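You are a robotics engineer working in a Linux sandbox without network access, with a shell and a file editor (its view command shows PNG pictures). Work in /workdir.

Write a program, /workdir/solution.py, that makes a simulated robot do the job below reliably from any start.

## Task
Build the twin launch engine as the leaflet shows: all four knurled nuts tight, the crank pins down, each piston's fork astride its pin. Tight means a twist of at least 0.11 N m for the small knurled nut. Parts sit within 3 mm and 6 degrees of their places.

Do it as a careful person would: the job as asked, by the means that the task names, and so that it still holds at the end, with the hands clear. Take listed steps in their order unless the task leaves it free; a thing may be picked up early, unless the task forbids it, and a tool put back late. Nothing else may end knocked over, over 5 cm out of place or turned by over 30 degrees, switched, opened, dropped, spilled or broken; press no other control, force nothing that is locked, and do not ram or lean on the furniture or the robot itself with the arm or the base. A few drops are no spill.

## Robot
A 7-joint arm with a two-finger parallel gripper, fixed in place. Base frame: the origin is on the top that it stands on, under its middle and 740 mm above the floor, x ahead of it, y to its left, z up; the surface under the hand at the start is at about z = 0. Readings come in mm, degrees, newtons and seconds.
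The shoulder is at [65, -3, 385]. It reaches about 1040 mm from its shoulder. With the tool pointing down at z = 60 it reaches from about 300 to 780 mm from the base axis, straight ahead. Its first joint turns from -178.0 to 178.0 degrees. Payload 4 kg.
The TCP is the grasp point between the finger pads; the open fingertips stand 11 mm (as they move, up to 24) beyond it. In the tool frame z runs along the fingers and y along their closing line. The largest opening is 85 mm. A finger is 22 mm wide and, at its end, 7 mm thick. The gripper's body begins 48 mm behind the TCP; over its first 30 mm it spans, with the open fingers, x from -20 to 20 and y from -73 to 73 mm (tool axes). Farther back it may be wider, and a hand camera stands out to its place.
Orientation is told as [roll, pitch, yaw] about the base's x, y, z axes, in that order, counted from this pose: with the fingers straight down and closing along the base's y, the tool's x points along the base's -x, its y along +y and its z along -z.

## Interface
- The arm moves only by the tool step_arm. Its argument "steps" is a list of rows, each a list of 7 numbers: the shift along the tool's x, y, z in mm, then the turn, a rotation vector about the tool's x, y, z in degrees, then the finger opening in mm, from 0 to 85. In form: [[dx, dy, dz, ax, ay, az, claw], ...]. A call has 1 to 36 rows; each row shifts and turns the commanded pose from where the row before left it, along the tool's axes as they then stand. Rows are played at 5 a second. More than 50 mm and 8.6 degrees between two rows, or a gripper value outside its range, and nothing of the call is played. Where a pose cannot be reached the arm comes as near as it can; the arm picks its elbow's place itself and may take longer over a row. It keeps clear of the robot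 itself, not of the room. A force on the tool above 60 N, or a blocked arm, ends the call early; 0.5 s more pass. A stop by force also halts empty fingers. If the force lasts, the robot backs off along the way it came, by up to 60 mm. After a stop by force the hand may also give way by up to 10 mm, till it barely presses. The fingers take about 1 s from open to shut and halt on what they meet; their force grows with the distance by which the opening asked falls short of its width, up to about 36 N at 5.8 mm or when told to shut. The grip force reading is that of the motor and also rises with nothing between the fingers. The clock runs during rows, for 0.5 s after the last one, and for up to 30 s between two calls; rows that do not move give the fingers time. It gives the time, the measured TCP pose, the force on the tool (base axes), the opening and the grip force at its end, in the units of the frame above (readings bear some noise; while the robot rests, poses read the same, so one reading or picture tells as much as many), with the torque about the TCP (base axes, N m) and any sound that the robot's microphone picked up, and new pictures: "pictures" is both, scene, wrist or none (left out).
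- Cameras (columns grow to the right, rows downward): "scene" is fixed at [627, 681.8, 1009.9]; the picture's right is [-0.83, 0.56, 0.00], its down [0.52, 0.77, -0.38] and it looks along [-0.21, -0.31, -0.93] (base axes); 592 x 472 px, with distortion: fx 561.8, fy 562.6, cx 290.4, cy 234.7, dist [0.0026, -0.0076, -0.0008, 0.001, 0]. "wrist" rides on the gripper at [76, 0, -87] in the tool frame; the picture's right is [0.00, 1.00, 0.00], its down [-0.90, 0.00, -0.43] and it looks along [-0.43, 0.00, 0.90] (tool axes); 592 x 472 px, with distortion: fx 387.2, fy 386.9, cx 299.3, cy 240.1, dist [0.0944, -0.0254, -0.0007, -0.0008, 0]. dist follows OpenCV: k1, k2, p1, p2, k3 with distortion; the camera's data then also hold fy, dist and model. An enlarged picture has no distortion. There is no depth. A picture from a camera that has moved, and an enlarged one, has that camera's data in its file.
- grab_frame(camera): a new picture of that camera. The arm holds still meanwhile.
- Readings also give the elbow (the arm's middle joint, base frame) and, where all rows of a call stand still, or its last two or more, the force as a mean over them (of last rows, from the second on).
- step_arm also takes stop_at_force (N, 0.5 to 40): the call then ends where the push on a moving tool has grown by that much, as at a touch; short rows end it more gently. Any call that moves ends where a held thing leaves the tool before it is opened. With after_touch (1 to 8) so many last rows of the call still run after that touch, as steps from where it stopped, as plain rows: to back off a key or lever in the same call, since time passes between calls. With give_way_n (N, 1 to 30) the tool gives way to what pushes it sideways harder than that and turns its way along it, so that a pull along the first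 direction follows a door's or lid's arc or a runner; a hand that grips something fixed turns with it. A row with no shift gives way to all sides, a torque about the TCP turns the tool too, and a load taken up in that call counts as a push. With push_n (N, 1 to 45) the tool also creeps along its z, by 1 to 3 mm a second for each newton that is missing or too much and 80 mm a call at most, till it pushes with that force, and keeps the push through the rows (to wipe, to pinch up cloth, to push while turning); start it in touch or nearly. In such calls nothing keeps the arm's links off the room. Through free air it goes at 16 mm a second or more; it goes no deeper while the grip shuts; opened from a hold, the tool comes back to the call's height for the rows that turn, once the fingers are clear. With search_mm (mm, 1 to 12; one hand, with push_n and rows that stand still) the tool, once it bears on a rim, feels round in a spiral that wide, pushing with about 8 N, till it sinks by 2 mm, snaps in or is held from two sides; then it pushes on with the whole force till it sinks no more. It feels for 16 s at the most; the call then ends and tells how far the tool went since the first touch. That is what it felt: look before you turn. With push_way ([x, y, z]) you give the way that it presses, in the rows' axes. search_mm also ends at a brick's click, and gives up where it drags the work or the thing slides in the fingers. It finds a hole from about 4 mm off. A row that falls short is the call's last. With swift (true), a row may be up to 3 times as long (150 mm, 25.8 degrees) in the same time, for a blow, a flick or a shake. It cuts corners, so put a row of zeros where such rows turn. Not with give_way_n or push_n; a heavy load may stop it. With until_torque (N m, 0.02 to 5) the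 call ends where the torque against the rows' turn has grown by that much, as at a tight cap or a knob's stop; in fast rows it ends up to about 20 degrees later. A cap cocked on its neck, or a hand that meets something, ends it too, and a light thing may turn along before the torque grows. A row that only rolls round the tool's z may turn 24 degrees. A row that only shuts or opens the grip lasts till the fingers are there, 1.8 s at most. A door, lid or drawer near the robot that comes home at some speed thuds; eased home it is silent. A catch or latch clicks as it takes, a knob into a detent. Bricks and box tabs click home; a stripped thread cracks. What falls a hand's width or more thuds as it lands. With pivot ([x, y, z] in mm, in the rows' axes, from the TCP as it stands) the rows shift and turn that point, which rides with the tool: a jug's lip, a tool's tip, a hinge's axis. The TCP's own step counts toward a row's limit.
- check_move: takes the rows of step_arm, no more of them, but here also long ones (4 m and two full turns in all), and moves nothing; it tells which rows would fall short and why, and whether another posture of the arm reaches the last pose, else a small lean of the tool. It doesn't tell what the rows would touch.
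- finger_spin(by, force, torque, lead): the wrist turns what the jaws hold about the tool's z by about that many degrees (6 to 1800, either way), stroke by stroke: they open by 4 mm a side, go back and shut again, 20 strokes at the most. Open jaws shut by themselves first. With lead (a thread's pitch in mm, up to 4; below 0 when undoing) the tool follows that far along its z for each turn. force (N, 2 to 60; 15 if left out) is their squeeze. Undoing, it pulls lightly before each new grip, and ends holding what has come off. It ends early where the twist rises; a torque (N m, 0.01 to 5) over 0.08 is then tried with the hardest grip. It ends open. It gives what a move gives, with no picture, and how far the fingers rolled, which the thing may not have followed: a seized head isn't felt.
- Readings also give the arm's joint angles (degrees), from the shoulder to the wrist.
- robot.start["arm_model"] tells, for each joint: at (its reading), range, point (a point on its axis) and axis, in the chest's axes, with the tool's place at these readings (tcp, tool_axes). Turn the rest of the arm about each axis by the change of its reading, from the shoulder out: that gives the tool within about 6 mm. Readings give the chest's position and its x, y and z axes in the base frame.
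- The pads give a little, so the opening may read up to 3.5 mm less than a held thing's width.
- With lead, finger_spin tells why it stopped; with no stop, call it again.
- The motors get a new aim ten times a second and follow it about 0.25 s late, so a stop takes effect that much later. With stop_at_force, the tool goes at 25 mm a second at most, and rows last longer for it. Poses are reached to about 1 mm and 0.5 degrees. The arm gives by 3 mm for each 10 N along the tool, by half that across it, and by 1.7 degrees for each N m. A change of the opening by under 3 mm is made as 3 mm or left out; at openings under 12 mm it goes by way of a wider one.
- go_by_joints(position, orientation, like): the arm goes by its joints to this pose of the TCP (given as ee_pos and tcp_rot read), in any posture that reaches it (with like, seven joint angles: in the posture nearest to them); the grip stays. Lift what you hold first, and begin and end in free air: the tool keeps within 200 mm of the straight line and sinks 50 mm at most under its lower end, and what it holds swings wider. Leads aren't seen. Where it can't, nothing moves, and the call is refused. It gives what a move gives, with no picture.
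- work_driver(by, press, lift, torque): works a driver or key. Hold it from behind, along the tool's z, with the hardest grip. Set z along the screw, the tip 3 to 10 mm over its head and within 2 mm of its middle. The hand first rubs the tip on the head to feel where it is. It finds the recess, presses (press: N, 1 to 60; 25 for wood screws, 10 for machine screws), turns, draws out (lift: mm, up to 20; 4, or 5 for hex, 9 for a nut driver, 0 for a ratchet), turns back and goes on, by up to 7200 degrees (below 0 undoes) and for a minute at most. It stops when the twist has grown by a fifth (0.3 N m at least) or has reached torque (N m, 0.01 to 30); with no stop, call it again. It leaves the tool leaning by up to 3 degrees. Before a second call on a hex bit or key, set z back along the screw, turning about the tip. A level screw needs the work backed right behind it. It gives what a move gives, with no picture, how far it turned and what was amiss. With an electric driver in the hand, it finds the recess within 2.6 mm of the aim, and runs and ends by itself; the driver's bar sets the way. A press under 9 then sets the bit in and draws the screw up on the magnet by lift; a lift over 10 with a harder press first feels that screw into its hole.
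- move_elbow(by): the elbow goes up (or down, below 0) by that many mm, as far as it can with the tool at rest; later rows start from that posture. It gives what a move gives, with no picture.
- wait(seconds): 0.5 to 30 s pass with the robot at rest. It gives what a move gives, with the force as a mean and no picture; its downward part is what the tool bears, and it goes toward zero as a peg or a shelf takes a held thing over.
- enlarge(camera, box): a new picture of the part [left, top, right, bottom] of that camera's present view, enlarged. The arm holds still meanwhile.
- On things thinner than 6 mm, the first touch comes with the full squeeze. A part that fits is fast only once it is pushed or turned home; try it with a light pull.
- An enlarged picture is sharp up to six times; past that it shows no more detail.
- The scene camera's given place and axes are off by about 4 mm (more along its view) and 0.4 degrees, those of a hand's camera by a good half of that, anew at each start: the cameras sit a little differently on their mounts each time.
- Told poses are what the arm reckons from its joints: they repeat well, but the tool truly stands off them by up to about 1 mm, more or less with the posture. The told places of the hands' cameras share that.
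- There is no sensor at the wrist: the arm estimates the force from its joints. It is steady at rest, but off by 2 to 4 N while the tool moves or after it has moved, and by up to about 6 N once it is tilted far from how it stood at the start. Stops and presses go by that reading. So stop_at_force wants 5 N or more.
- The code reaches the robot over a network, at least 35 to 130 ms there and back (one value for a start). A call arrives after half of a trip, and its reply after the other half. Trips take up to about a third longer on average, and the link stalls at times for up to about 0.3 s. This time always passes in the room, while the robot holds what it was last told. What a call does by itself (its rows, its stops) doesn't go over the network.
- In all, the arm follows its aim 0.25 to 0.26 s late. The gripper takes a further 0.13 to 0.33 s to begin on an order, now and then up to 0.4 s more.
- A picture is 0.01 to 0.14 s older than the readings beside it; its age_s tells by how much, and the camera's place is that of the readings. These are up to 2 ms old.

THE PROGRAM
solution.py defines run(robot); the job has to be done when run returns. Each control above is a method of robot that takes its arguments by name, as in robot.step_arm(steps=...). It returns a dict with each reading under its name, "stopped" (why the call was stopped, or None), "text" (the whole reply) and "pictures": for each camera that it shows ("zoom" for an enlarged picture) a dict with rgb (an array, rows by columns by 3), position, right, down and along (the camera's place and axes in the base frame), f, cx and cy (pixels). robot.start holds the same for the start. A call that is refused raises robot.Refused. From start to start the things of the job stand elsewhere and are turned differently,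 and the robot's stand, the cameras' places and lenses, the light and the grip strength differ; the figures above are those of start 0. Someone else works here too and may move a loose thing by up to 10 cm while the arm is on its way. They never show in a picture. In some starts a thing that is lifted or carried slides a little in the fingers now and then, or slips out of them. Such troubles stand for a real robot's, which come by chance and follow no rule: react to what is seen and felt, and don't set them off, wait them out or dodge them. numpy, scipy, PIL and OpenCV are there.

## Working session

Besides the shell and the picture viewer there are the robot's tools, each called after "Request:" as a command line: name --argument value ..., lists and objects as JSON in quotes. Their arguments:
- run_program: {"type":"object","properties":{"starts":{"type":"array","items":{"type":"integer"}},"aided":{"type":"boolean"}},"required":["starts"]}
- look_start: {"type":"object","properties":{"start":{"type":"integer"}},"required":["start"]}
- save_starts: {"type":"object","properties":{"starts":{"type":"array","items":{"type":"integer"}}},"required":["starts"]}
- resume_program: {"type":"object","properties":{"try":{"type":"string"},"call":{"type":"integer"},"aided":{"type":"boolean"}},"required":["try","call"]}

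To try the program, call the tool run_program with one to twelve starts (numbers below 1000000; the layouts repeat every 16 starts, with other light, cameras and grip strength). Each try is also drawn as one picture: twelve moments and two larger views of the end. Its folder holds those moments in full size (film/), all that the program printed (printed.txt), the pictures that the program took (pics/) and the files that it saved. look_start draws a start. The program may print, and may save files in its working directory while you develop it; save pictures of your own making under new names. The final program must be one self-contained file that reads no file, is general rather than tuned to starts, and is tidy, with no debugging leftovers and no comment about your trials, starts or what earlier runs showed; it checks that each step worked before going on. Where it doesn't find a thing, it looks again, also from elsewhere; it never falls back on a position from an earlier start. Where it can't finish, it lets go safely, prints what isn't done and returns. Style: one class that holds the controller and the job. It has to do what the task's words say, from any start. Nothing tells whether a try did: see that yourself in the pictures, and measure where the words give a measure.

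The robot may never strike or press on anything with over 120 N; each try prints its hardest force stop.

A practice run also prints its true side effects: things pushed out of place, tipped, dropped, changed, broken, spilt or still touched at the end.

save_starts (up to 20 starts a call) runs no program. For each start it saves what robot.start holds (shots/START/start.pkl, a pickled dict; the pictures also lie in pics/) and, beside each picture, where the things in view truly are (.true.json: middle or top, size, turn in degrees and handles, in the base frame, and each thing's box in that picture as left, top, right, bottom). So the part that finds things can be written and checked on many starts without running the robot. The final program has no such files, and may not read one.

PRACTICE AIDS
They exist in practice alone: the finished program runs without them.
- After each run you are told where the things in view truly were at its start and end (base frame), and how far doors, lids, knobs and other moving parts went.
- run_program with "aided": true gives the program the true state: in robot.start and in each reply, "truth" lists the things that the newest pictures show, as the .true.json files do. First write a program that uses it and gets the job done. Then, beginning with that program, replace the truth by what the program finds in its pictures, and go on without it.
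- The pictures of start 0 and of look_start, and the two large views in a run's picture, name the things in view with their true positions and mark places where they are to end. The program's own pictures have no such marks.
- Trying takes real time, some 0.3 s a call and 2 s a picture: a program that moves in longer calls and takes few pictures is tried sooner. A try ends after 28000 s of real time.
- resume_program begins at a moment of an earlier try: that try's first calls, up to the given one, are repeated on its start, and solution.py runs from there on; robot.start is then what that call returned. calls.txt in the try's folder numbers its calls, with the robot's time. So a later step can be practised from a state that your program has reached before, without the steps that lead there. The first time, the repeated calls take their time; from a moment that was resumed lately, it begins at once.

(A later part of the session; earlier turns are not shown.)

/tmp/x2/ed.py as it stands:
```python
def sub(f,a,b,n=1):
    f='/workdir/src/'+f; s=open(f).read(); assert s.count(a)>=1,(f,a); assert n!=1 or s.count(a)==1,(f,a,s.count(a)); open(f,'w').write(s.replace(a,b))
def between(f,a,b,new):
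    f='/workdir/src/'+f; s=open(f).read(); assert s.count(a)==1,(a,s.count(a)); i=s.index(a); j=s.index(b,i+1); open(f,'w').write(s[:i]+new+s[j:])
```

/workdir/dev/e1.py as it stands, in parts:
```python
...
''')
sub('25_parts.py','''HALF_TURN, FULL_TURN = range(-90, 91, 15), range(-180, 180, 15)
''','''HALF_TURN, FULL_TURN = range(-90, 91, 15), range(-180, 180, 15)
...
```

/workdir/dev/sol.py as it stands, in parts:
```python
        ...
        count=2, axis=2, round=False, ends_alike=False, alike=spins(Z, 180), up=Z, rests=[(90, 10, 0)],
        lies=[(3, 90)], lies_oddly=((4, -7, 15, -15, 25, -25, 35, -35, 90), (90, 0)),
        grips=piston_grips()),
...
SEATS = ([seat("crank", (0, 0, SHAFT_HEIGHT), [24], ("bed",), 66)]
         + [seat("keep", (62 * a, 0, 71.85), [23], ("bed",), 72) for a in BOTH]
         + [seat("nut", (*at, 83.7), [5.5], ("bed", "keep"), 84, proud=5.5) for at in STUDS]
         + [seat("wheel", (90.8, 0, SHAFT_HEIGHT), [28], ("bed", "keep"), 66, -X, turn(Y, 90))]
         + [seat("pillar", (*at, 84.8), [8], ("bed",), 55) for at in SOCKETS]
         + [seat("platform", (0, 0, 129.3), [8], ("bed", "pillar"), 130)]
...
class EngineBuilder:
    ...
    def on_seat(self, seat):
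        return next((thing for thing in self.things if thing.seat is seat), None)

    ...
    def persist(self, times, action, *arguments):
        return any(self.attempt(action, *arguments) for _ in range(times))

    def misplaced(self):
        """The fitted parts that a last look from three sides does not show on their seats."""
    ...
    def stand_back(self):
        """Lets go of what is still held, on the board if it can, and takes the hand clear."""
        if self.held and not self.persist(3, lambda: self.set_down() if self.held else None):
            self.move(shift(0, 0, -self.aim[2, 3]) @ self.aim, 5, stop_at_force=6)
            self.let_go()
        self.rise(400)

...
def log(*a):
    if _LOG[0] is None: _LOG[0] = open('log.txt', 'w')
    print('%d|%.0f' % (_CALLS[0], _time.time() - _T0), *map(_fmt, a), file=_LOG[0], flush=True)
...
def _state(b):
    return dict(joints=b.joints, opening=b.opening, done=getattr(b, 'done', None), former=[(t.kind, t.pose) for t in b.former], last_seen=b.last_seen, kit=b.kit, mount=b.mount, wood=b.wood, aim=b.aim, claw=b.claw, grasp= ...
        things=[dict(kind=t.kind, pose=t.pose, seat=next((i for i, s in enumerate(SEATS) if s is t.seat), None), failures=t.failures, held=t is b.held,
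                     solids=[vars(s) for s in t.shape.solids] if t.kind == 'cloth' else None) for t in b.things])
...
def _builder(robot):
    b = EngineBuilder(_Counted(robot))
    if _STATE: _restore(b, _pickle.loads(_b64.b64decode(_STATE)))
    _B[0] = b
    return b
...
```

```bash
cd /workdir/dev; export OMP_NUM_THREADS=1 OPENBLAS_NUM_THREADS=1; python - <<'E'
from ed import sub
sub('25_parts.py','lies_oddly=((4, -7, 15, -15, 25, -25, 35, -35, 90), (90, 0))','lies_oddly=((4, -7, 15, -15, 25, -25, 35, -35, 47, 60, 75, 90), (90, 0))')
E
cd ..; cat src/*.py dev/devtools.py > dev/sol.py; cd dev; sed -n 866,882p ../runs/081_start210/calls.txt; cat >> t_up.py <<'E'
b.things=list(keep); b.last_seen=np.array([350.,570,45]); b.done=len(SEATS)-3; b.grasp=np.eye(4); b.width=8; b.claw=0
print([(i,s.kind,s.pose[0,3],b.on_seat(s) is not None) for i,s in enumerate(SEATS)][-6:])
pickle.dump(S._state(b),open('/tmp/s210.pkl','wb'))
E
python t_up.py; cat > r_go.py <<'E'


def run(robot):
    b = _builder(robot); b.aim = b.tool
    for seat in SEATS[b.done:]:
        log("== seat", seat.kind, b.persist(12, b.step, seat))
    def tilt(): 
        t = robot.grab_frame(camera="scene")["truth"]; log("ALLT", " ".join("%s:%s" % (i["name"].split()[-1], i.get("tilt")) for i in t))
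    tilt(); log("END", b.persist(3, b.true_crank, 2.0, 2.5)); tilt()
    print(b.misplaced()); b.stand_back()
E
cd ..; dev/build.sh dev/r_go.py /tmp/s210.pkl
```

```text
866 1818.8 s enlarge
867 1820.5 s step_arm
868 1822.2 s step_arm
869 1825.0 s step_arm
870 1826.1 s wait
871 1826.2 s enlarge
872 1828.6 s step_arm
873 1829.7 s step_arm
874 1832.2 s step_arm
875 1838.9 s go_by_joints
876 1839.0 s enlarge
877 1839.1 s enlarge
878 1839.2 s enlarge
879 1839.3 s enlarge
880 1847.3 s go_by_joints
881 1847.4 s enlarge
882 1847.5 s enlarge
0.45567407980222363 [4.19803672e+02 3.26188232e+02 5.12324075e-02]
238 [837, 842, 843, 852, 853, 858, 861, 866, 871, 876, 877, 878, 879, 881, 882, 883, 884]
found piston [250.7 67.0 86.6] 0.13 0.50 0.86
around {} [array([353., 577.,  12.])] 5.5
found piston [250.8 67.2 89.1] 0.08 0.40 0.93
survey {} [array([353., 577.,  15.])] 9.6
found piston [251.3 66.9 88.1] 0.02 0.41 0.92
survey2 {} [array([353., 577.,  14.])] 9.6
[858, 861, 866, 871, 876, 877, 878, 879, 881, 882, 883, 884, 887, 888, 889, 890, 895, 896, 899, 900]
[(13, 'cylinder', np.float64(-24.0), True), (14, 'cylinder', np.float64(24.0), True), (15, 'piston', np.float64(-24.0), True), (16, 'piston', np.float64(24.0), False), (17, 'head', np.float64(-24.0), False), (18, 'head', np.float64(24.0), False)]
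```

Request:
resume_program --try "081_start210" --call 872 --aided true

```text
start 210: the program ran to its end; ended at 2238 s after 214 calls; force stops 0; side effects: none; picture: runs/082_start210/film.png
truly, at the start (base frame, mm): bright twin crank middle [560.0, 326.0, 30.0], turned 90.0 degrees; brass bearing keep middle [428.0, 151.0, 18.0], turned -167.0 degrees; brass bearing keep middle [440.0, 70.0, 18.0], turned -24.0 degrees; maroon disc wheel middle [395.0, 563.0, 48.0], turned -109.0 degrees; turned pillar middle [513.0, 122.0, 61.0], turned 90.0 degrees; turned pillar middle [463.0, 122.0, 61.0], turned 90.0 degrees; turned pillar middle [513.0, 169.0, 61.0], turned 90.0 degrees; turned pillar middle [463.0, 169.0, 61.0], turned 90.0 degrees; maroon cylinder platform middle [363.0, 63.0, 24.0], turned 90.0 degrees; lagged cylinder middle [586.0, 556.0, 38.0], turned 0.0 degrees; fork-ended piston middle [370.0, 520.0, 87.0], turned 90.0 degrees; brass gland head middle [317.0, 480.0, 23.0], turned 39.0 degrees; lagged cylinder middle [516.0, 668.0, 38.0], turned -141.0 degrees; fork-ended piston middle [370.0, 610.0, 87.0], turned 90.0 degrees; brass gland head middle [438.0, 666.0, 23.0], turned -6.0 degrees; small knurled nut middle [332.0, -25.0, 18.0], turned -53.0 degrees
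truly, at the end (base frame, mm): bright twin crank middle [420.0, 338.0, 62.0], turned 90.0 degrees; brass bearing keep middle [420.0, 263.0, 72.0], turned 90.0 degrees; brass bearing keep middle [419.0, 387.0, 72.0], turned 90.0 degrees; maroon disc wheel middle [420.0, 416.0, 65.0], turned -90.0 degrees; turned pillar middle [399.0, 368.0, 85.0], turned -119.0 degrees; turned pillar middle [441.0, 368.0, 85.0], turned 65.0 degrees; turned pillar middle [399.0, 282.0, 85.0], turned -119.0 degrees; turned pillar middle [441.0, 282.0, 85.0], turned 70.0 degrees; maroon cylinder platform middle [420.0, 325.0, 129.0], turned 90.0 degrees; lagged cylinder middle [420.0, 301.0, 153.0], turned 141.0 degrees; fork-ended piston middle [420.0, 302.0, 123.0], turned 90.0 degrees; brass gland head middle [420.0, 302.0, 183.0], turned 70.0 degrees; lagged cylinder middle [420.0, 349.0, 153.0], turned -114.0 degrees; fork-ended piston middle [420.0, 349.0, 123.0], turned 94.0 degrees; brass gland head middle [420.0, 349.0, 183.0], turned 114.0 degrees; small knurled nut middle [441.0, 387.0, 84.0], turned -81.0 degrees
[]
```

```bash
cd /workdir; cat runs/082_start210/log.txt | cut -c1-200; cat runs/082_start210/printed.txt
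```

```text
1291|966 found piston [167.6 72.9 20.8] 85.44 0.49 0.88
1298|972   measure (0.50)
1298|972 inspect piston 2 [241.8 70.3 14.49] 85.06 0.50 0.92 (0.56 4.94)
1298|975 plan (10.12 True 8 12 33.28)
1304|980   pre 0.48 1.00 [-0.23 0.19 0.00]
1306|984   closed 8.00 8 32.00
1309|987   hand 8.00 0.46 0.96 (0 0 0) [1.16 -0.42 -1.36] [0.41 -0.19 -0.09]
1316|996   hand 8.00 0.49 1.00 (0 0 0) [0.59 0.34 1.65] [0.23 0.55 -0.13]
1317|997   guide 0.45 205.40 [0.71 0.22 0.00]
1320|998   hand 8.00 0.53 1.00 (0 0 0) [-0.65 0.12 0.16] [0.23 -0.20 -0.23]
1321|999   guide 0.45 206.70 [0.86 0.16 0.00]
1326|1003   hand 8.00 0.63 1.00 (0 0 0) [-0.34 -0.00 0.10] [-0.01 -0.10 -0.01]
1327|1003   guide 0.52 444.06 [0.31 0.24 0.00]
1331|1015    ! step_arm stopped in row 6: the force on the tool changed by as much as was asked; the commanded pose now lies on the row's line, as far along as the tool got
1331|1015   stop [0.36 -0.18 -0.20] (-0.80 3.90 4.90)
1331|1015   home piston 0.41 [0.36 -0.18 -0.20] (-0.80 3.90 4.90)
1336|1019   guide 0.48 1082.71 [0.35 0.34 0.00]
1336|1019   sits 0.60 0.72 [1.32 -0.33 0.67] 0.92 0.55 0.60 0.60 102.99
1336|1019 == seat piston True
1344|1026   measure (0.61 0.42 0.61 0.61 0.61 0.61)
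1344|1026 inspect head 2 [155.1 103.2 11.98] 0.00 0.61 0.94 (1.34 0.00)
1344|1027 plan (1.32 True 18 30 0.00)
1350|1033   pre 0.57 0.94 [-0.05 -0.16 0.00]
1352|1036   closed 17.90 18 32.20
1355|1039   hand 17.90 0.57 0.94 (0 0 0) [0.46 0.13 -0.81] [0.03 0.28 -0.00]
1360|1045   hand 17.90 0.57 0.94 (0 0 0) [0.00 0.01 0.05] [-0.08 0.06 0.00]
1361|1045   guide 0.44 1539.44 [0.62 -0.39 -0.00]
1364|1047   hand 17.90 0.57 0.94 (0 0 0) [-0.00 0.02 0.01] [-0.07 -0.02 0.00]
1365|1047   guide 0.45 1508.86 [0.59 -0.29 -0.00]
1369|1058   home head 0.38 [0.38 -0.13 -0.38] (-1.00 -0.30 6.70)
1374|1064   guide 0.44 1444.46 [0.45 -0.40 0.00]
1374|1064   sits 0.56 0.88 [0.20 0.00 -0.17] 0.26 0.27 0.56 0.56 399.17
1374|1064 == seat head True
1384|1070   measure (0.55 0.41 0.55 0.55 0.55 0.55)
1384|1070 inspect head 2 [340.7 -17.96 12.04] 0.00 0.55 0.94 (1.03 0.00)
1384|1081 plan (3.61 True 18 30 15.00)
1388|1087   pre 0.54 0.94 [-0.38 0.38 0.00]
1390|1090   closed 17.90 18 32.10
1393|1093   hand 17.90 0.63 0.99 (0 0 0) [1.30 0.08 -0.84] [0.10 0.53 -0.03]
1398|1101   hand 17.90 0.61 0.97 (0 0 0) [0.14 0.02 -0.05] [-0.06 0.25 0.02]
1399|1101   guide 0.45 1411.77 [0.37 -0.65 -0.00]
1402|1103   hand 17.90 0.59 0.98 (0 0 0) [-0.02 0.01 0.02] [-0.02 -0.02 0.01]
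1403|1103   guide 0.45 1349.95 [0.46 -0.63 -0.00]
1407|1113   home head 0.47 [0.31 0.01 -0.58] (-2.00 0.50 7.00)
1412|1117   guide 0.48 1257.41 [0.48 -0.56 -0.00]
1412|1117   sits 0.60 0.92 [0.14 -0.54 0.19] 0.59 0.17 0.60 0.60 383.83
1412|1117 == seat head True
1412|1118 ALLT crank:11 keep:0 keep:0 wheel:0 pillar:0 pillar:0 pillar:0 pillar:0 platform:0 cylinder:0 piston:1 head:0 cylinder:0 piston:1 head:0 nut:0
1426|1130    side -90 -10.48
1429|1132    side -115 -10.95
1434|1137    side 65 -11.80
1434|1137   crank 0.48 -0.78 -11.07 1095.52 [0.58 0.55 0.00]
1441|1144   pre 0.41 1.00 [0.31 1.37 0.00]
1443|1147   closed 9.90 10.00 31.90
1463|1166    side -90 -1.18
1466|1168    side -115 -0.76
1471|1172    side 65 -1.50
1471|1172   crank 0.50 0.29 -1.15 1068.35 [-0.32 0.41 0.00]
1471|1172 END True
1471|1173 ALLT crank:1 keep:0 keep:0 wheel:10 pillar:0 pillar:0 pillar:0 pillar:0 platform:0 cylinder:0 piston:0 head:0 cylinder:0 piston:0 head:0 nut:0
1481|1183   sits 0.49 0.79 [0.28 -0.50 0.42] 0.71 0.38 0.49 0.49 537.44
1481|1183   sits 0.54 0.74 [0.64 -0.34 0.55] 0.89 3.73 0.54 0.53 444.40
1481|1183   sits 0.58 0.87 [0.63 -0.11 1.10] 1.24 2.29 0.58 0.56 444.51
1481|1183   sits 0.62 0.95 [0.31 -0.23 0.19] 0.43 0.98 0.62 0.62 193.98
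1481|1183   sits 0.58 0.97 [0.40 -0.33 0.55] 0.75 1.47 0.58 0.58 202.95
1481|1183   sits 0.58 0.98 [0.54 0.04 0.33] 0.64 0.64 0.58 0.58 197.17
1481|1183   sits 0.57 0.97 [0.41 0.01 0.73] 0.84 1.01 0.57 0.57 158.73
1481|1184   sits 0.47 0.99 [0.14 0.06 0.56] 0.58 0.18 0.47 0.46 1080.70
1481|1184   sits 0.58 0.67 [0.24 -0.55 -0.10] 0.60 0.57 0.58 0.58 159.55
1481|1184   sits 0.65 0.79 [0.46 -0.41 -0.11] 0.62 0.33 0.65 0.65 155.91
1481|1184   sits 0.66 0.74 [0.17 0.27 0.09] 0.33 0.70 0.66 0.66 140.63
1481|1184   sits 0.67 0.98 [0.59 0.16 0.45] 0.76 0.23 0.67 0.67 95.40
1481|1185   sits 0.66 0.97 [0.83 -0.11 0.02] 0.83 0.46 0.66 0.66 1229.66
1481|1185   sits 0.42 0.40 [0.96 0.35 -0.43] 1.20 0.80 0.42 0.42 1467.90
1481|1185   sits 0.41 0.47 [0.65 -0.30 -0.43] 1.02 0.71 0.41 0.41 1157.19
1481|1185   sits 0.31 0.24 [0.88 0.83 1.35] 1.88 1.04 0.31 0.29 208.56
1481|1185   sits 0.54 0.81 [1.75 0.06 0.01] 1.75 0.40 0.54 0.54 1253.78
1481|1186   sits 0.53 0.89 [1.28 -0.49 0.00] 1.38 0.24 0.53 0.53 1195.27
1481|1186   sits 0.26 0.08 [-0.82 -0.22 0.60] 0.90 1.14 0.26 0.26 183.35
[]
```

```bash
cd /workdir; python dev/final.py; cp solution.py bak/final_083.py; cp -r src bak/src_083; diff bak/final_081.py solution.py
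```

```text
NODOC __init__
2135 lines
476c476
<         lies=[(3, 90)], lies_oddly=((4, -7, 15, -15, 25, -25, 35, -35), (90, 0)),
---
>         lies=[(3, 90)], lies_oddly=((4, -7, 15, -15, 25, -25, 35, -35, 47, 60, 75, 90), (90, 0)),
```

Request:
run_program --starts '[220,221,222,223,224,225,226,227,228,229,230,231]'

```text
start 220: the program ran to its end; ended at 2693 s after 1353 calls; force stops 0; side effects: none; picture: runs/083_start220/film.png
truly, at the start (base frame, mm): bright twin crank middle [489.0, 177.0, 25.0], turned 153.0 degrees; brass bearing keep middle [767.0, -165.0, 18.0], turned 43.0 degrees; brass bearing keep middle [686.0, 3.0, 18.0], turned 71.0 degrees; maroon disc wheel middle [222.0, -15.0, 11.0], turned -110.0 degrees; turned pillar middle [665.0, -81.0, 61.0], turned 135.0 degrees; turned pillar middle [630.0, -116.0, 61.0], turned 135.0 degrees; turned pillar middle [632.0, -48.0, 61.0], turned 135.0 degrees; turned pillar middle [597.0, -83.0, 61.0], turned 135.0 degrees; maroon cylinder platform middle [601.0, -229.0, 24.0], turned 135.0 degrees; lagged cylinder middle [588.0, 86.0, 38.0], turned 63.0 degrees; fork-ended piston middle [283.0, 99.0, 87.0], turned 135.0 degrees; brass gland head middle [396.0, 144.0, 23.0], turned -44.0 degrees; lagged cylinder middle [347.0, 328.0, 38.0], turned 70.0 degrees; fork-ended piston middle [219.0, 163.0, 87.0], turned 135.0 degrees; brass gland head middle [294.0, 293.0, 23.0], turned -147.0 degrees; small knurled nut middle [745.0, -258.0, 6.0], turned 169.0 degrees
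truly, at the end (base frame, mm): bright twin crank middle [447.0, 6.0, 62.0], turned 135.0 degrees; brass bearing keep middle [412.0, 41.0, 72.0], turned 135.0 degrees; brass bearing keep middle [500.0, -47.0, 72.0], turned -45.0 degrees; maroon disc wheel middle [391.0, 61.0, 65.0], turned -45.0 degrees; turned pillar middle [440.0, 42.0, 85.0], turned 43.0 degrees; turned pillar middle [471.0, -49.0, 85.0], turned 133.0 degrees; turned pillar middle [501.0, -19.0, 85.0], turned 47.0 degrees; maroon cylinder platform middle [455.0, -3.0, 129.0], turned 135.0 degrees; lagged cylinder middle [472.0, -20.0, 153.0], turned -78.0 degrees; fork-ended piston middle [472.0, -20.0, 123.0], turned 135.0 degrees; brass gland head middle [472.0, -19.0, 183.0], turned -85.0 degrees; lagged cylinder middle [438.0, 14.0, 153.0], turned -25.0 degrees; fork-ended piston middle [438.0, 14.0, 123.0], turned 135.0 degrees; brass gland head middle [438.0, 14.0, 183.0], turned -66.0 degrees; small knurled nut middle [427.0, 55.0, 84.0], turned -28.0 degrees; small knurled nut middle [485.0, -62.0, 84.0], turned -60.0 degrees
Setback: the nut slipped out of the fingers.
Setback: the pillar slipped out of the fingers.
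Setback: the pillar slipped out of the fingers.
Setback: the head slipped out of the fingers.
Setback: the head slipped out of the fingers.
Out of place at the last look: nothing

start 221: the program ran to its end; ended at 2237 s after 1092 calls; force stops 0; side effects: none; picture: runs/083_start221/film.png
truly, at the start (base frame, mm): bright twin crank middle [374.0, 510.0, 30.0], turned 180.0 degrees; brass bearing keep middle [725.0, 563.0, 16.0], turned 177.0 degrees; brass bearing keep middle [621.0, 399.0, 18.0], turned -156.0 degrees; maroon disc wheel middle [205.0, 441.0, 48.0], turned -160.0 degrees; turned pillar middle [578.0, 463.0, 61.0], turned 180.0 degrees; turned pillar middle [578.0, 413.0, 61.0], turned 180.0 degrees; turned pillar middle [531.0, 463.0, 61.0], turned 180.0 degrees; turned pillar middle [531.0, 413.0, 61.0], turned 180.0 degrees; maroon cylinder platform middle [637.0, 313.0, 24.0], turned 180.0 degrees; lagged cylinder middle [133.0, 356.0, 38.0], turned 4.0 degrees; fork-ended piston middle [180.0, 320.0, 87.0], turned -180.0 degrees; brass gland head middle [177.0, 265.0, 23.0], turned 139.0 degrees; lagged cylinder middle [15.0, 320.0, 38.0], turned 169.0 degrees; fork-ended piston middle [90.0, 320.0, 87.0], turned 180.0 degrees; brass gland head middle [73.0, 366.0, 23.0], turned 8.0 degrees; small knurled nut middle [616.0, 472.0, 18.0], turned 8.0 degrees
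truly, at the end (base frame, mm): bright twin crank middle [362.0, 370.0, 62.0], turned 180.0 degrees; brass bearing keep middle [313.0, 371.0, 72.0], turned 180.0 degrees; brass bearing keep middle [437.0, 371.0, 72.0], turned 0.0 degrees; maroon disc wheel middle [284.0, 370.0, 65.0], turned 180.0 degrees; turned pillar middle [332.0, 349.0, 85.0], turned 165.0 degrees; turned pillar middle [332.0, 391.0, 85.0], turned -180.0 degrees; turned pillar middle [418.0, 349.0, 85.0], turned 150.0 degrees; turned pillar middle [418.0, 391.0, 85.0], turned 167.0 degrees; maroon cylinder platform middle [375.0, 370.0, 129.0], turned 180.0 degrees; lagged cylinder middle [399.0, 371.0, 153.0], turned -25.0 degrees; fork-ended piston middle [398.0, 371.0, 123.0], turned 0.0 degrees; brass gland head middle [399.0, 371.0, 183.0], turned -116.0 degrees; lagged cylinder middle [351.0, 370.0, 153.0], turned 100.0 degrees; fork-ended piston middle [350.0, 370.0, 123.0], turned 0.0 degrees; brass gland head middle [351.0, 371.0, 183.0], turned -68.0 degrees; small knurled nut middle [313.0, 391.0, 84.0], turned -53.0 degrees
Setback: the nut is no longer where it was.
Setback: the nut did not go home.
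Out of place at the last look: nothing

start 222: the program ran to its end; ended at 2265 s after 1060 calls; force stops 0; side effects: none; picture: runs/083_start222/film.png
truly, at the start (base frame, mm): bright twin crank middle [578.0, 112.0, 21.0], turned -47.0 degrees; brass bearing keep middle [774.0, -215.0, 18.0], turned 135.0 degrees; brass bearing keep middle [676.0, -203.0, 18.0], turned -49.0 degrees; maroon disc wheel middle [350.0, 40.0, 48.0], turned -33.0 degrees; turned pillar middle [701.0, -116.0, 61.0], turned 135.0 degrees; turned pillar middle [665.0, -152.0, 61.0], turned 135.0 degrees; turned pillar middle [668.0, -83.0, 61.0], turned 135.0 degrees; turned pillar middle [632.0, -119.0, 61.0], turned 135.0 degrees; maroon cylinder platform middle [637.0, -264.0, 24.0], turned 135.0 degrees; lagged cylinder middle [340.0, 178.0, 38.0], turned -146.0 degrees; fork-ended piston middle [318.0, 64.0, 87.0], turned 135.0 degrees; brass gland head middle [395.0, 121.0, 23.0], turned 71.0 degrees; lagged cylinder middle [365.0, 265.0, 38.0], turned 120.0 degrees; fork-ended piston middle [255.0, 127.0, 87.0], turned 135.0 degrees; brass gland head middle [392.0, 348.0, 13.0], turned -62.0 degrees; small knurled nut middle [669.0, -39.0, 18.0], turned 112.0 degrees
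truly, at the end (base frame, mm): bright twin crank middle [482.0, -29.0, 62.0], turned 135.0 degrees; brass bearing keep middle [447.0, 5.0, 72.0], turned -45.0 degrees; brass bearing keep middle [535.0, -82.0, 72.0], turned 135.0 degrees; maroon disc wheel middle [427.0, 26.0, 65.0], turned -45.0 degrees; turned pillar middle [446.0, -23.0, 85.0], turned 124.0 degrees; turned pillar middle [476.0, 7.0, 85.0], turned 121.0 degrees; turned pillar middle [507.0, -84.0, 85.0], turned 153.0 degrees; turned pillar middle [536.0, -54.0, 85.0], turned 165.0 degrees; maroon cylinder platform middle [491.0, -39.0, 129.0], turned 135.0 degrees; lagged cylinder middle [508.0, -55.0, 153.0], turned -169.0 degrees; fork-ended piston middle [508.0, -55.0, 123.0], turned 135.0 degrees; brass gland head middle [509.0, -55.0, 183.0], turned -116.0 degrees; lagged cylinder middle [474.0, -22.0, 153.0], turned -60.0 degrees; fork-ended piston middle [474.0, -22.0, 123.0], turned 136.0 degrees; brass gland head middle [474.0, -22.0, 183.0], turned -114.0 degrees; small knurled nut middle [550.0, -67.0, 84.0], turned 138.0 degrees
Out of place at the last look: nothing

start 223: the program ran to its end; ended at 2211 s after 1095 calls; force stops 0; side effects: none; picture: runs/083_start223/film.png
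truly, at the start (base frame, mm): bright twin crank middle [504.0, 68.0, 21.0], turned -38.0 degrees; brass bearing keep middle [653.0, -182.0, 18.0], turned -107.0 degrees; brass bearing keep middle [842.0, -147.0, 16.0], turned -127.0 degrees; maroon disc wheel middle [288.0, 45.0, 48.0], turned 125.0 degrees; turned pillar middle [665.0, -81.0, 61.0], turned 135.0 degrees; turned pillar middle [630.0, -116.0, 61.0], turned 135.0 degrees; turned pillar middle [632.0, -48.0, 61.0], turned 135.0 degrees; turned pillar middle [597.0, -83.0, 61.0], turned 135.0 degrees; maroon cylinder platform middle [601.0, -229.0, 24.0], turned 135.0 degrees; lagged cylinder middle [399.0, 286.0, 38.0], turned -109.0 degrees; fork-ended piston middle [283.0, 99.0, 87.0], turned 135.0 degrees; brass gland head middle [309.0, 139.0, 23.0], turned -43.0 degrees; lagged cylinder middle [229.0, 284.0, 38.0], turned 163.0 degrees; fork-ended piston middle [219.0, 163.0, 87.0], turned 135.0 degrees; brass gland head middle [268.0, 214.0, 23.0], turned -140.0 degrees; small knurled nut middle [692.0, -234.0, 18.0], turned -2.0 degrees
truly, at the end (base frame, mm): bright twin crank middle [447.0, 6.0, 62.0], turned 135.0 degrees; brass bearing keep middle [500.0, -46.0, 72.0], turned 135.0 degrees; brass bearing keep middle [412.0, 41.0, 72.0], turned 135.0 degrees; maroon disc wheel middle [392.0, 61.0, 65.0], turned 135.0 degrees; turned pillar middle [411.0, 13.0, 85.0], turned 169.0 degrees; turned pillar middle [440.0, 42.0, 85.0], turned 138.0 degrees; turned pillar middle [472.0, -48.0, 85.0], turned 22.0 degrees; turned pillar middle [501.0, -19.0, 85.0], turned -133.0 degrees; maroon cylinder platform middle [456.0, -3.0, 129.0], turned 135.0 degrees; lagged cylinder middle [473.0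, -20.0, 153.0], turned 138.0 degrees; fork-ended piston middle [473.0, -19.0, 123.0], turned 135.0 degrees; brass gland head middle [473.0, -20.0, 183.0], turned 128.0 degrees; lagged cylinder middle [439.0, 14.0, 153.0], turned 83.0 degrees; fork-ended piston middle [439.0, 14.0, 123.0], turned 136.0 degrees; brass gland head middle [439.0, 14.0, 183.0], turned -111.0 degrees; small knurled nut middle [427.0, 56.0, 84.0], turned 1.0 degrees
Setback: the crank is no longer where it was.
Out of place at the last look: nothing

start 224: the program ran to its end; ended at 2356 s after 1139 calls; force stops 0; side effects: none; picture: runs/083_start224/film.png
truly, at the start (base frame, mm): bright twin crank middle [479.0, 423.0, 21.0], turned 45.0 degrees; brass bearing keep middle [592.0, 268.0, 18.0], turned -103.0 degrees; brass bearing keep middle [601.0, 404.0, 18.0], turned -122.0 degrees; maroon disc wheel middle [261.0, 356.0, 48.0], turned 127.0 degrees; turned pillar middle [628.0, 363.0, 61.0], turned -180.0 degrees; turned pillar middle [628.0, 313.0, 61.0], turned -180.0 degrees; turned pillar middle [581.0, 363.0, 61.0], turned -180.0 degrees; turned pillar middle [581.0, 313.0, 61.0], turned -180.0 degrees; maroon cylinder platform middle [687.0, 213.0, 24.0], turned -180.0 degrees; lagged cylinder middle [170.0, 339.0, 38.0], turned -140.0 degrees; fork-ended piston middle [230.0, 220.0, 87.0], turned -180.0 degrees; brass gland head middle [184.0, 173.0, 23.0], turned 175.0 degrees; lagged cylinder middle [91.0, 264.0, 38.0], turned 24.0 degrees; fork-ended piston middle [140.0, 220.0, 87.0], turned 180.0 degrees; brass gland head middle [74.0, 443.0, 23.0], turned 71.0 degrees; small knurled nut middle [789.0, 394.0, 18.0], turned 6.0 degrees
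truly, at the end (base frame, mm): bright twin crank middle [412.0, 270.0, 62.0], turned 180.0 degrees; brass bearing keep middle [487.0, 271.0, 72.0], turned -180.0 degrees; brass bearing keep middle [363.0, 270.0, 72.0], turned -180.0 degrees; maroon disc wheel middle [334.0, 270.0, 65.0], turned 0.0 degrees; turned pillar middle [382.0, 249.0, 85.0], turned 153.0 degrees; turned pillar middle [382.0, 291.0, 85.0], turned 167.0 degrees; turned pillar middle [468.0, 249.0, 85.0], turned 140.0 degrees; turned pillar middle [468.0, 291.0, 85.0], turned 150.0 degrees; maroon cylinder platform middle [425.0, 270.0, 129.0], turned -180.0 degrees; lagged cylinder middle [449.0, 270.0, 153.0], turned 179.0 degrees; fork-ended piston middle [449.0, 270.0, 123.0], turned 180.0 degrees; brass gland head middle [448.0, 270.0, 183.0], turned 128.0 degrees; lagged cylinder middle [400.0, 270.0, 153.0], turned -30.0 degrees; fork-ended piston middle [400.0, 270.0, 123.0], turned -180.0 degrees; brass gland head middle [401.0, 271.0, 183.0], turned 100.0 degrees; small knurled nut middle [363.0, 249.0, 84.0], turned 87.0 degrees
Setback: the keep is no longer where it was.
Out of place at the last look: nothing

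start 225: the program ran to its end; ended at 2139 s after 1018 calls; force stops 0; side effects: none; picture: runs/083_start225/film.png
truly, at the start (base frame, mm): bright twin crank middle [560.0, 326.0, 30.0], turned 90.0 degrees; brass bearing keep middle [532.0, 8.0, 18.0], turned -175.0 degrees; brass bearing keep middle [495.0, 60.0, 18.0], turned 90.0 degrees; maroon disc wheel middle [606.0, 416.0, 48.0], turned -162.0 degrees; turned pillar middle [513.0, 122.0, 61.0], turned 90.0 degrees; turned pillar middle [463.0, 122.0, 61.0], turned 90.0 degrees; turned pillar middle [513.0, 169.0, 61.0], turned 90.0 degrees; turned pillar middle [463.0, 169.0, 61.0], turned 90.0 degrees; maroon cylinder platform middle [363.0, 63.0, 24.0], turned 90.0 degrees; lagged cylinder middle [555.0, 568.0, 38.0], turned 90.0 degrees; fork-ended piston middle [370.0, 520.0, 87.0], turned 90.0 degrees; brass gland head middle [450.0, 534.0, 23.0], turned 71.0 degrees; lagged cylinder middle [364.0, 658.0, 38.0], turned -149.0 degrees; fork-ended piston middle [370.0, 610.0, 87.0], turned 90.0 degrees; brass gland head middle [533.0, 707.0, 13.0], turned 56.0 degrees; small knurled nut middle [590.0, 208.0, 18.0], turned 87.0 degrees
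truly, at the end (base frame, mm): bright twin crank middle [420.0, 338.0, 62.0], turned 90.0 degrees; brass bearing keep middle [420.0, 387.0, 72.0], turned -90.0 degrees; brass bearing keep middle [420.0, 263.0, 72.0], turned 90.0 degrees; maroon disc wheel middle [420.0, 416.0, 65.0], turned -90.0 degrees; turned pillar middle [399.0, 368.0, 85.0], turned -100.0 degrees; turned pillar middle [441.0, 368.0, 85.0], turned 106.0 degrees; turned pillar middle [441.0, 282.0, 85.0], turned -14.0 degrees; maroon cylinder platform middle [420.0, 325.0, 129.0], turned 90.0 degrees; lagged cylinder middle [420.0, 301.0, 153.0], turned -45.0 degrees; fork-ended piston middle [420.0, 301.0, 123.0], turned 90.0 degrees; brass gland head middle [419.0, 301.0, 183.0], turned 1.0 degrees; lagged cylinder middle [419.0, 349.0, 153.0], turned -33.0 degrees; fork-ended piston middle [420.0, 349.0, 123.0], turned 90.0 degrees; brass gland head middle [419.0, 349.0, 183.0], turned 81.0 degrees; small knurled nut middle [441.0, 263.0, 84.0], turned 49.0 degrees; small knurled nut middle [399.0, 387.0, 84.0], turned 99.0 degrees
Out of place at the last look: nothing

start 226: the program ran to its end; ended at 2167 s after 1058 calls; force stops 0; side effects: none; picture: runs/083_start226/film.png
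truly, at the start (base frame, mm): bright twin crank middle [560.0, 326.0, 30.0], turned 90.0 degrees; brass bearing keep middle [428.0, 151.0, 18.0], turned -167.0 degrees; brass bearing keep middle [440.0, 70.0, 18.0], turned -24.0 degrees; maroon disc wheel middle [395.0, 563.0, 48.0], turned -109.0 degrees; turned pillar middle [513.0, 122.0, 61.0], turned 90.0 degrees; turned pillar middle [463.0, 122.0, 61.0], turned 90.0 degrees; turned pillar middle [513.0, 169.0, 61.0], turned 90.0 degrees; turned pillar middle [463.0, 169.0, 61.0], turned 90.0 degrees; maroon cylinder platform middle [363.0, 63.0, 24.0], turned 90.0 degrees; lagged cylinder middle [586.0, 556.0, 38.0], turned 0.0 degrees; fork-ended piston middle [370.0, 520.0, 87.0], turned 90.0 degrees; brass gland head middle [317.0, 480.0, 23.0], turned 39.0 degrees; lagged cylinder middle [516.0, 668.0, 38.0], turned -142.0 degrees; fork-ended piston middle [370.0, 610.0, 87.0], turned 90.0 degrees; brass gland head middle [438.0, 666.0, 23.0], turned -6.0 degrees; small knurled nut middle [332.0, -25.0, 18.0], turned -53.0 degrees
truly, at the end (base frame, mm): bright twin crank middle [420.0, 338.0, 62.0], turned 90.0 degrees; brass bearing keep middle [420.0, 263.0, 72.0], turned 90.0 degrees; brass bearing keep middle [420.0, 387.0, 72.0], turned 90.0 degrees; maroon disc wheel middle [420.0, 416.0, 65.0], turned -90.0 degrees; turned pillar middle [399.0, 368.0, 85.0], turned -121.0 degrees; turned pillar middle [441.0, 368.0, 85.0], turned 42.0 degrees; turned pillar middle [399.0, 282.0, 85.0], turned -124.0 degrees; turned pillar middle [441.0, 282.0, 85.0], turned 136.0 degrees; maroon cylinder platform middle [420.0, 325.0, 129.0], turned 90.0 degrees; lagged cylinder middle [420.0, 301.0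, 153.0], turned -141.0 degrees; fork-ended piston middle [420.0, 301.0, 123.0], turned 90.0 degrees; brass gland head middle [420.0, 300.0, 183.0], turned -52.0 degrees; lagged cylinder middle [420.0, 349.0, 153.0], turned -107.0 degrees; fork-ended piston middle [420.0, 348.0, 123.0], turned 90.0 degrees; brass gland head middle [420.0, 349.0, 183.0], turned -158.0 degrees; small knurled nut middle [441.0, 387.0, 84.0], turned 19.0 degrees
Setback: the nut is no longer where it was.
Setback: the pillar slipped out of the fingers.
Out of place at the last look: nothing

start 227: the program ran to its end; ended at 2100 s after 977 calls; force stops 0; side effects: none; picture: runs/083_start227/film.png
truly, at the start (base frame, mm): bright twin crank middle [590.0, 132.0, 30.0], turned 135.0 degrees; brass bearing keep middle [804.0, -145.0, 18.0], turned 113.0 degrees; brass bearing keep middle [745.0, -244.0, 16.0], turned -126.0 degrees; maroon disc wheel middle [456.0, 204.0, 48.0], turned -134.0 degrees; turned pillar middle [701.0, -46.0, 61.0], turned 135.0 degrees; turned pillar middle [665.0, -81.0, 61.0], turned 135.0 degrees; turned pillar middle [668.0, -13.0, 61.0], turned 135.0 degrees; turned pillar middle [632.0, -48.0, 61.0], turned 135.0 degrees; maroon cylinder platform middle [636.0, -194.0, 24.0], turned 135.0 degrees; lagged cylinder middle [359.0, -4.0, 38.0], turned -59.0 degrees; fork-ended piston middle [318.0, 134.0, 87.0], turned 135.0 degrees; brass gland head middle [495.0, 275.0, 23.0], turned 147.0 degrees; lagged cylinder middle [375.0, 342.0, 38.0], turned -83.0 degrees; fork-ended piston middle [255.0, 198.0, 87.0], turned 135.0 degrees; brass gland head middle [234.0, 289.0, 23.0], turned 112.0 degrees; small knurled nut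 middle [695.0, -269.0, 18.0], turned -180.0 degrees
truly, at the end (base frame, mm): bright twin crank middle [482.0, 41.0, 62.0], turned 135.0 degrees; brass bearing keep middle [535.0, -12.0, 72.0], turned -45.0 degrees; brass bearing keep middle [447.0, 76.0, 72.0], turned -45.0 degrees; maroon disc wheel middle [427.0, 97.0, 65.0], turned 135.0 degrees; turned pillar middle [476.0, 77.0, 85.0], turned 13.0 degrees; turned pillar middle [507.0, -13.0, 85.0], turned 122.0 degrees; turned pillar middle [537.0, 17.0, 85.0], turned 152.0 degrees; maroon cylinder platform middle [492.0, 32.0, 129.0], turned 135.0 degrees; lagged cylinder middle [509.0, 15.0, 153.0], turned -26.0 degrees; fork-ended piston middle [509.0, 15.0, 123.0], turned 135.0 degrees; brass gland head middle [509.0, 15.0, 183.0], turned 116.0 degrees; lagged cylinder middle [475.0, 49.0, 153.0], turned 95.0 degrees; fork-ended piston middle [474.0, 49.0, 123.0], turned 135.0 degrees; brass gland head middle [475.0, 49.0, 183.0], turned 62.0 degrees; small knurled nut middle [433.0, 61.0, 84.0], turned -126.0 degrees; small knurled nut middle [521.0, -27.0, 84.0], turned 5.0 degrees
Out of place at the last look: nothing

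start 228: the program ran to its end; ended at 2826 s after 1356 calls; force stops 0; side effects: none; picture: runs/083_start228/film.png
truly, at the start (base frame, mm): bright twin crank middle [660.0, 61.0, 30.0], turned 135.0 degrees; brass bearing keep middle [882.0, -195.0, 18.0], turned -18.0 degrees; brass bearing keep middle [832.0, -324.0, 8.0], turned -41.0 degrees; maroon disc wheel middle [466.0, 131.0, 48.0], turned 147.0 degrees; turned pillar middle [771.0, -117.0, 61.0], turned 135.0 degrees; turned pillar middle [736.0, -152.0, 61.0], turned 135.0 degrees; turned pillar middle [738.0, -83.0, 61.0], turned 135.0 degrees; turned pillar middle [703.0, -119.0, 61.0], turned 135.0 degrees; maroon cylinder platform middle [707.0, -264.0, 24.0], turned 135.0 degrees; lagged cylinder middle [565.0, 216.0, 38.0], turned -135.0 degrees; fork-ended piston middle [389.0, 64.0, 87.0], turned 135.0 degrees; brass gland head middle [449.0, -86.0, 23.0], turned -55.0 degrees; lagged cylinder middle [407.0, 288.0, 38.0], turned -91.0 degrees; fork-ended piston middle [325.0, 127.0, 87.0], turned 135.0 degrees; brass gland head middle [288.0, 181.0, 23.0], turned 46.0 degrees; small knurled nut middle [760.0, -211.0, 18.0], turned 6.0 degrees
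truly, at the end (base frame, mm): bright twin crank middle [553.0, -29.0, 62.0], turned 135.0 degrees; brass bearing keep middle [606.0, -82.0, 72.0], turned -45.0 degrees; brass bearing keep middle [519.0, 5.0, 72.0], turned 135.0 degrees; maroon disc wheel middle [498.0, 26.0, 65.0], turned 135.0 degrees; turned pillar middle [517.0, -23.0, 85.0], turned 130.0 degrees; turned pillar middle [546.0, 7.0, 85.0], turned 145.0 degrees; turned pillar middle [577.0, -84.0, 85.0], turned -3.0 degrees; turned pillar middle [607.0, -54.0, 85.0], turned 13.0 degrees; maroon cylinder platform middle [562.0, -39.0, 129.0], turned 135.0 degrees; lagged cylinder middle [579.0, -56.0, 153.0], turned -72.0 degrees; fork-ended piston middle [579.0, -55.0, 123.0], turned 135.0 degrees; brass gland head middle [579.0, -56.0, 183.0], turned 52.0 degrees; lagged cylinder middle [545.0, -22.0, 153.0], turned 162.0 degrees; fork-ended piston middle [545.0, -22.0, 123.0], turned -45.0 degrees; brass gland head middle [545.0, -22.0, 183.0], turned -6.0 degrees; small knurled nut middle [591.0, -97.0, 84.0], turned -77.0 degrees
Setback: the keep slipped out of the fingers.
Setback: the nut is no longer where it was.
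Setback: the wheel did not go home.
Setback: the wheel did not go home.
Setback: the cylinder slipped out of the fingers.
Out of place at the last look: nothing

start 229: the program ran to its end; ended at 2420 s after 1184 calls; force stops 0; side effects: none; picture: runs/083_start229/film.png
truly, at the start (base frame, mm): bright twin crank middle [374.0, 560.0, 30.0], turned -180.0 degrees; brass bearing keep middle [736.0, 507.0, 18.0], turned 171.0 degrees; brass bearing keep middle [532.0, 409.0, 18.0], turned -172.0 degrees; maroon disc wheel middle [207.0, 496.0, 48.0], turned -10.0 degrees; turned pillar middle [578.0, 513.0, 61.0], turned 180.0 degrees; turned pillar middle [578.0, 463.0, 61.0], turned 180.0 degrees; turned pillar middle [531.0, 513.0, 61.0], turned -180.0 degrees; turned pillar middle [531.0, 463.0, 61.0], turned 180.0 degrees; maroon cylinder platform middle [637.0, 363.0, 24.0], turned -180.0 degrees; lagged cylinder middle [182.0, 257.0, 19.0], turned 0.0 degrees; fork-ended piston middle [180.0, 370.0, 87.0], turned -180.0 degrees; brass gland head middle [253.0, 323.0, 23.0], turned 3.0 degrees; lagged cylinder middle [33.0, 417.0, 38.0], turned -115.0 degrees; fork-ended piston middle [90.0, 370.0, 87.0], turned -180.0 degrees; brass gland head middle [52.0, 622.0, 13.0], turned 175.0 degrees; small knurled nut middle [688.0, 622.0, 6.0], turned 103.0 degrees
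truly, at the end (base frame, mm): bright twin crank middle [362.0, 420.0, 62.0], turned 180.0 degrees; brass bearing keep middle [313.0, 420.0, 72.0], turned 0.0 degrees; brass bearing keep middle [437.0, 420.0, 72.0], turned 180.0 degrees; maroon disc wheel middle [284.0, 420.0, 65.0], turned 180.0 degrees; turned pillar middle [332.0, 399.0, 85.0], turned -61.0 degrees; turned pillar middle [332.0, 441.0, 85.0], turned 165.0 degrees; turned pillar middle [418.0, 399.0, 85.0], turned -119.0 degrees; turned pillar middle [418.0, 441.0, 85.0], turned -122.0 degrees; maroon cylinder platform middle [375.0, 420.0, 129.0], turned 180.0 degrees; lagged cylinder middle [398.0, 420.0, 153.0], turned -127.0 degrees; fork-ended piston middle [399.0, 420.0, 123.0], turned -175.0 degrees; brass gland head middle [399.0, 420.0, 183.0], turned -69.0 degrees; lagged cylinder middle [351.0, 420.0, 153.0], turned 180.0 degrees; fork-ended piston middle [350.0, 420.0, 123.0], turned 180.0 degrees; brass gland head middle [351.0, 421.0, 183.0], turned 106.0 degrees; small knurled nut middle [313.0, 441.0, 84.0], turned 92.0 degrees
Setback: the cylinder slipped out of the fingers.
Setback: the piston slipped out of the fingers.
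Out of place at the last look: nothing

start 230: the program ran to its end; ended at 2136 s after 1011 calls; force stops 0; side effects: none; picture: runs/083_start230/film.png
truly, at the start (base frame, mm): bright twin crank middle [590.0, 61.0, 30.0], turned 135.0 degrees; brass bearing keep middle [782.0, -236.0, 18.0], turned -68.0 degrees; brass bearing keep middle [715.0, -329.0, 18.0], turned 96.0 degrees; maroon disc wheel middle [372.0, -70.0, 48.0], turned 171.0 degrees; turned pillar middle [701.0, -117.0, 61.0], turned 135.0 degrees; turned pillar middle [665.0, -152.0, 61.0], turned 135.0 degrees; turned pillar middle [668.0, -83.0, 61.0], turned 135.0 degrees; turned pillar middle [632.0, -119.0, 61.0], turned 135.0 degrees; maroon cylinder platform middle [636.0, -264.0, 24.0], turned 135.0 degrees; lagged cylinder middle [450.0, 226.0, 38.0], turned 148.0 degrees; fork-ended piston middle [318.0, 64.0, 87.0], turned 135.0 degrees; brass gland head middle [369.0, 126.0, 23.0], turned 82.0 degrees; lagged cylinder middle [262.0, 331.0, 18.0], turned 47.0 degrees; fork-ended piston middle [255.0, 127.0, 87.0], turned 135.0 degrees; brass gland head middle [238.0, 194.0, 23.0], turned -134.0 degrees; small knurled nut middle [716.0, -247.0, 18.0], turned -64.0 degrees
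truly, at the end (base frame, mm): bright twin crank middle [482.0, -30.0, 62.0], turned 135.0 degrees; brass bearing keep middle [535.0, -82.0, 72.0], turned 135.0 degrees; brass bearing keep middle [448.0, 5.0, 72.0], turned -45.0 degrees; maroon disc wheel middle [427.0, 26.0, 65.0], turned 135.0 degrees; turned pillar middle [447.0, -23.0, 85.0], turned 106.0 degrees; turned pillar middle [476.0, 7.0, 85.0], turned -103.0 degrees; turned pillar middle [507.0, -84.0, 85.0], turned 119.0 degrees; turned pillar middle [537.0, -54.0, 85.0], turned 168.0 degrees; maroon cylinder platform middle [492.0, -39.0, 129.0], turned 135.0 degrees; lagged cylinder middle [509.0, -56.0, 153.0], turned -135.0 degrees; fork-ended piston middle [508.0, -55.0, 123.0], turned 135.0 degrees; brass gland head middle [508.0, -56.0, 183.0], turned -109.0 degrees; lagged cylinder middle [475.0, -22.0, 153.0], turned -153.0 degrees; fork-ended piston middle [474.0, -22.0, 123.0], turned 136.0 degrees; brass gland head middle [475.0, -21.0, 183.0], turned 167.0 degrees; small knurled nut middle [463.0, 20.0, 84.0], turned -35.0 degrees
Out of place at the last look: nothing

start 231: the program ran to its end; ended at 2199 s after 1047 calls; force stops 0; side effects: none; picture: runs/083_start231/film.png
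truly, at the start (base frame, mm): bright twin crank middle [554.0, 96.0, 30.0], turned 135.0 degrees; brass bearing keep middle [763.0, -196.0, 18.0], turned 38.0 degrees; brass bearing keep middle [716.0, -123.0, 18.0], turned 172.0 degrees; maroon disc wheel middle [381.0, 217.0, 48.0], turned 57.0 degrees; turned pillar middle [665.0, -81.0, 61.0], turned 135.0 degrees; turned pillar middle [630.0, -116.0, 61.0], turned 135.0 degrees; turned pillar middle [632.0, -48.0, 61.0], turned 135.0 degrees; turned pillar middle [597.0, -83.0, 61.0], turned 135.0 degrees; maroon cylinder platform middle [601.0, -229.0, 24.0], turned 135.0 degrees; lagged cylinder middle [236.0, 76.0, 38.0], turned -148.0 degrees; fork-ended piston middle [283.0, 99.0, 87.0], turned 135.0 degrees; brass gland head middle [300.0, 152.0, 23.0], turned -21.0 degrees; lagged cylinder middle [303.0, 343.0, 38.0], turned -94.0 degrees; fork-ended piston middle [219.0, 163.0, 87.0], turned 135.0 degrees; brass gland head middle [230.0, 236.0, 23.0], turned 80.0 degrees; small knurled nut middle [739.0, -65.0, 18.0], turned 159.0 degrees
truly, at the end (base frame, mm): bright twin crank middle [447.0, 6.0, 62.0], turned 135.0 degrees; brass bearing keep middle [412.0, 41.0, 72.0], turned 135.0 degrees; brass bearing keep middle [501.0, -47.0, 72.0], turned 135.0 degrees; maroon disc wheel middle [392.0, 61.0, 65.0], turned -45.0 degrees; turned pillar middle [411.0, 12.0, 85.0], turned 174.0 degrees; turned pillar middle [441.0, 42.0, 85.0], turned 52.0 degrees; turned pillar middle [472.0, -48.0, 85.0], turned 114.0 degrees; turned pillar middle [501.0, -19.0, 85.0], turned 178.0 degrees; maroon cylinder platform middle [456.0, -3.0, 129.0], turned 135.0 degrees; lagged cylinder middle [473.0,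 -20.0, 153.0], turned 154.0 degrees; fork-ended piston middle [473.0, -20.0, 123.0], turned 135.0 degrees; brass gland head middle [473.0, -20.0, 183.0], turned -83.0 degrees; lagged cylinder middle [439.0, 14.0, 153.0], turned -175.0 degrees; fork-ended piston middle [439.0, 14.0, 123.0], turned 136.0 degrees; brass gland head middle [440.0, 14.0, 183.0], turned 116.0 degrees; small knurled nut middle [515.0, -32.0, 84.0], turned 18.0 degrees
Setback: the nut is no longer where it was.
Setback: the cylinder did not go home.
Out of place at the last look: nothing
```

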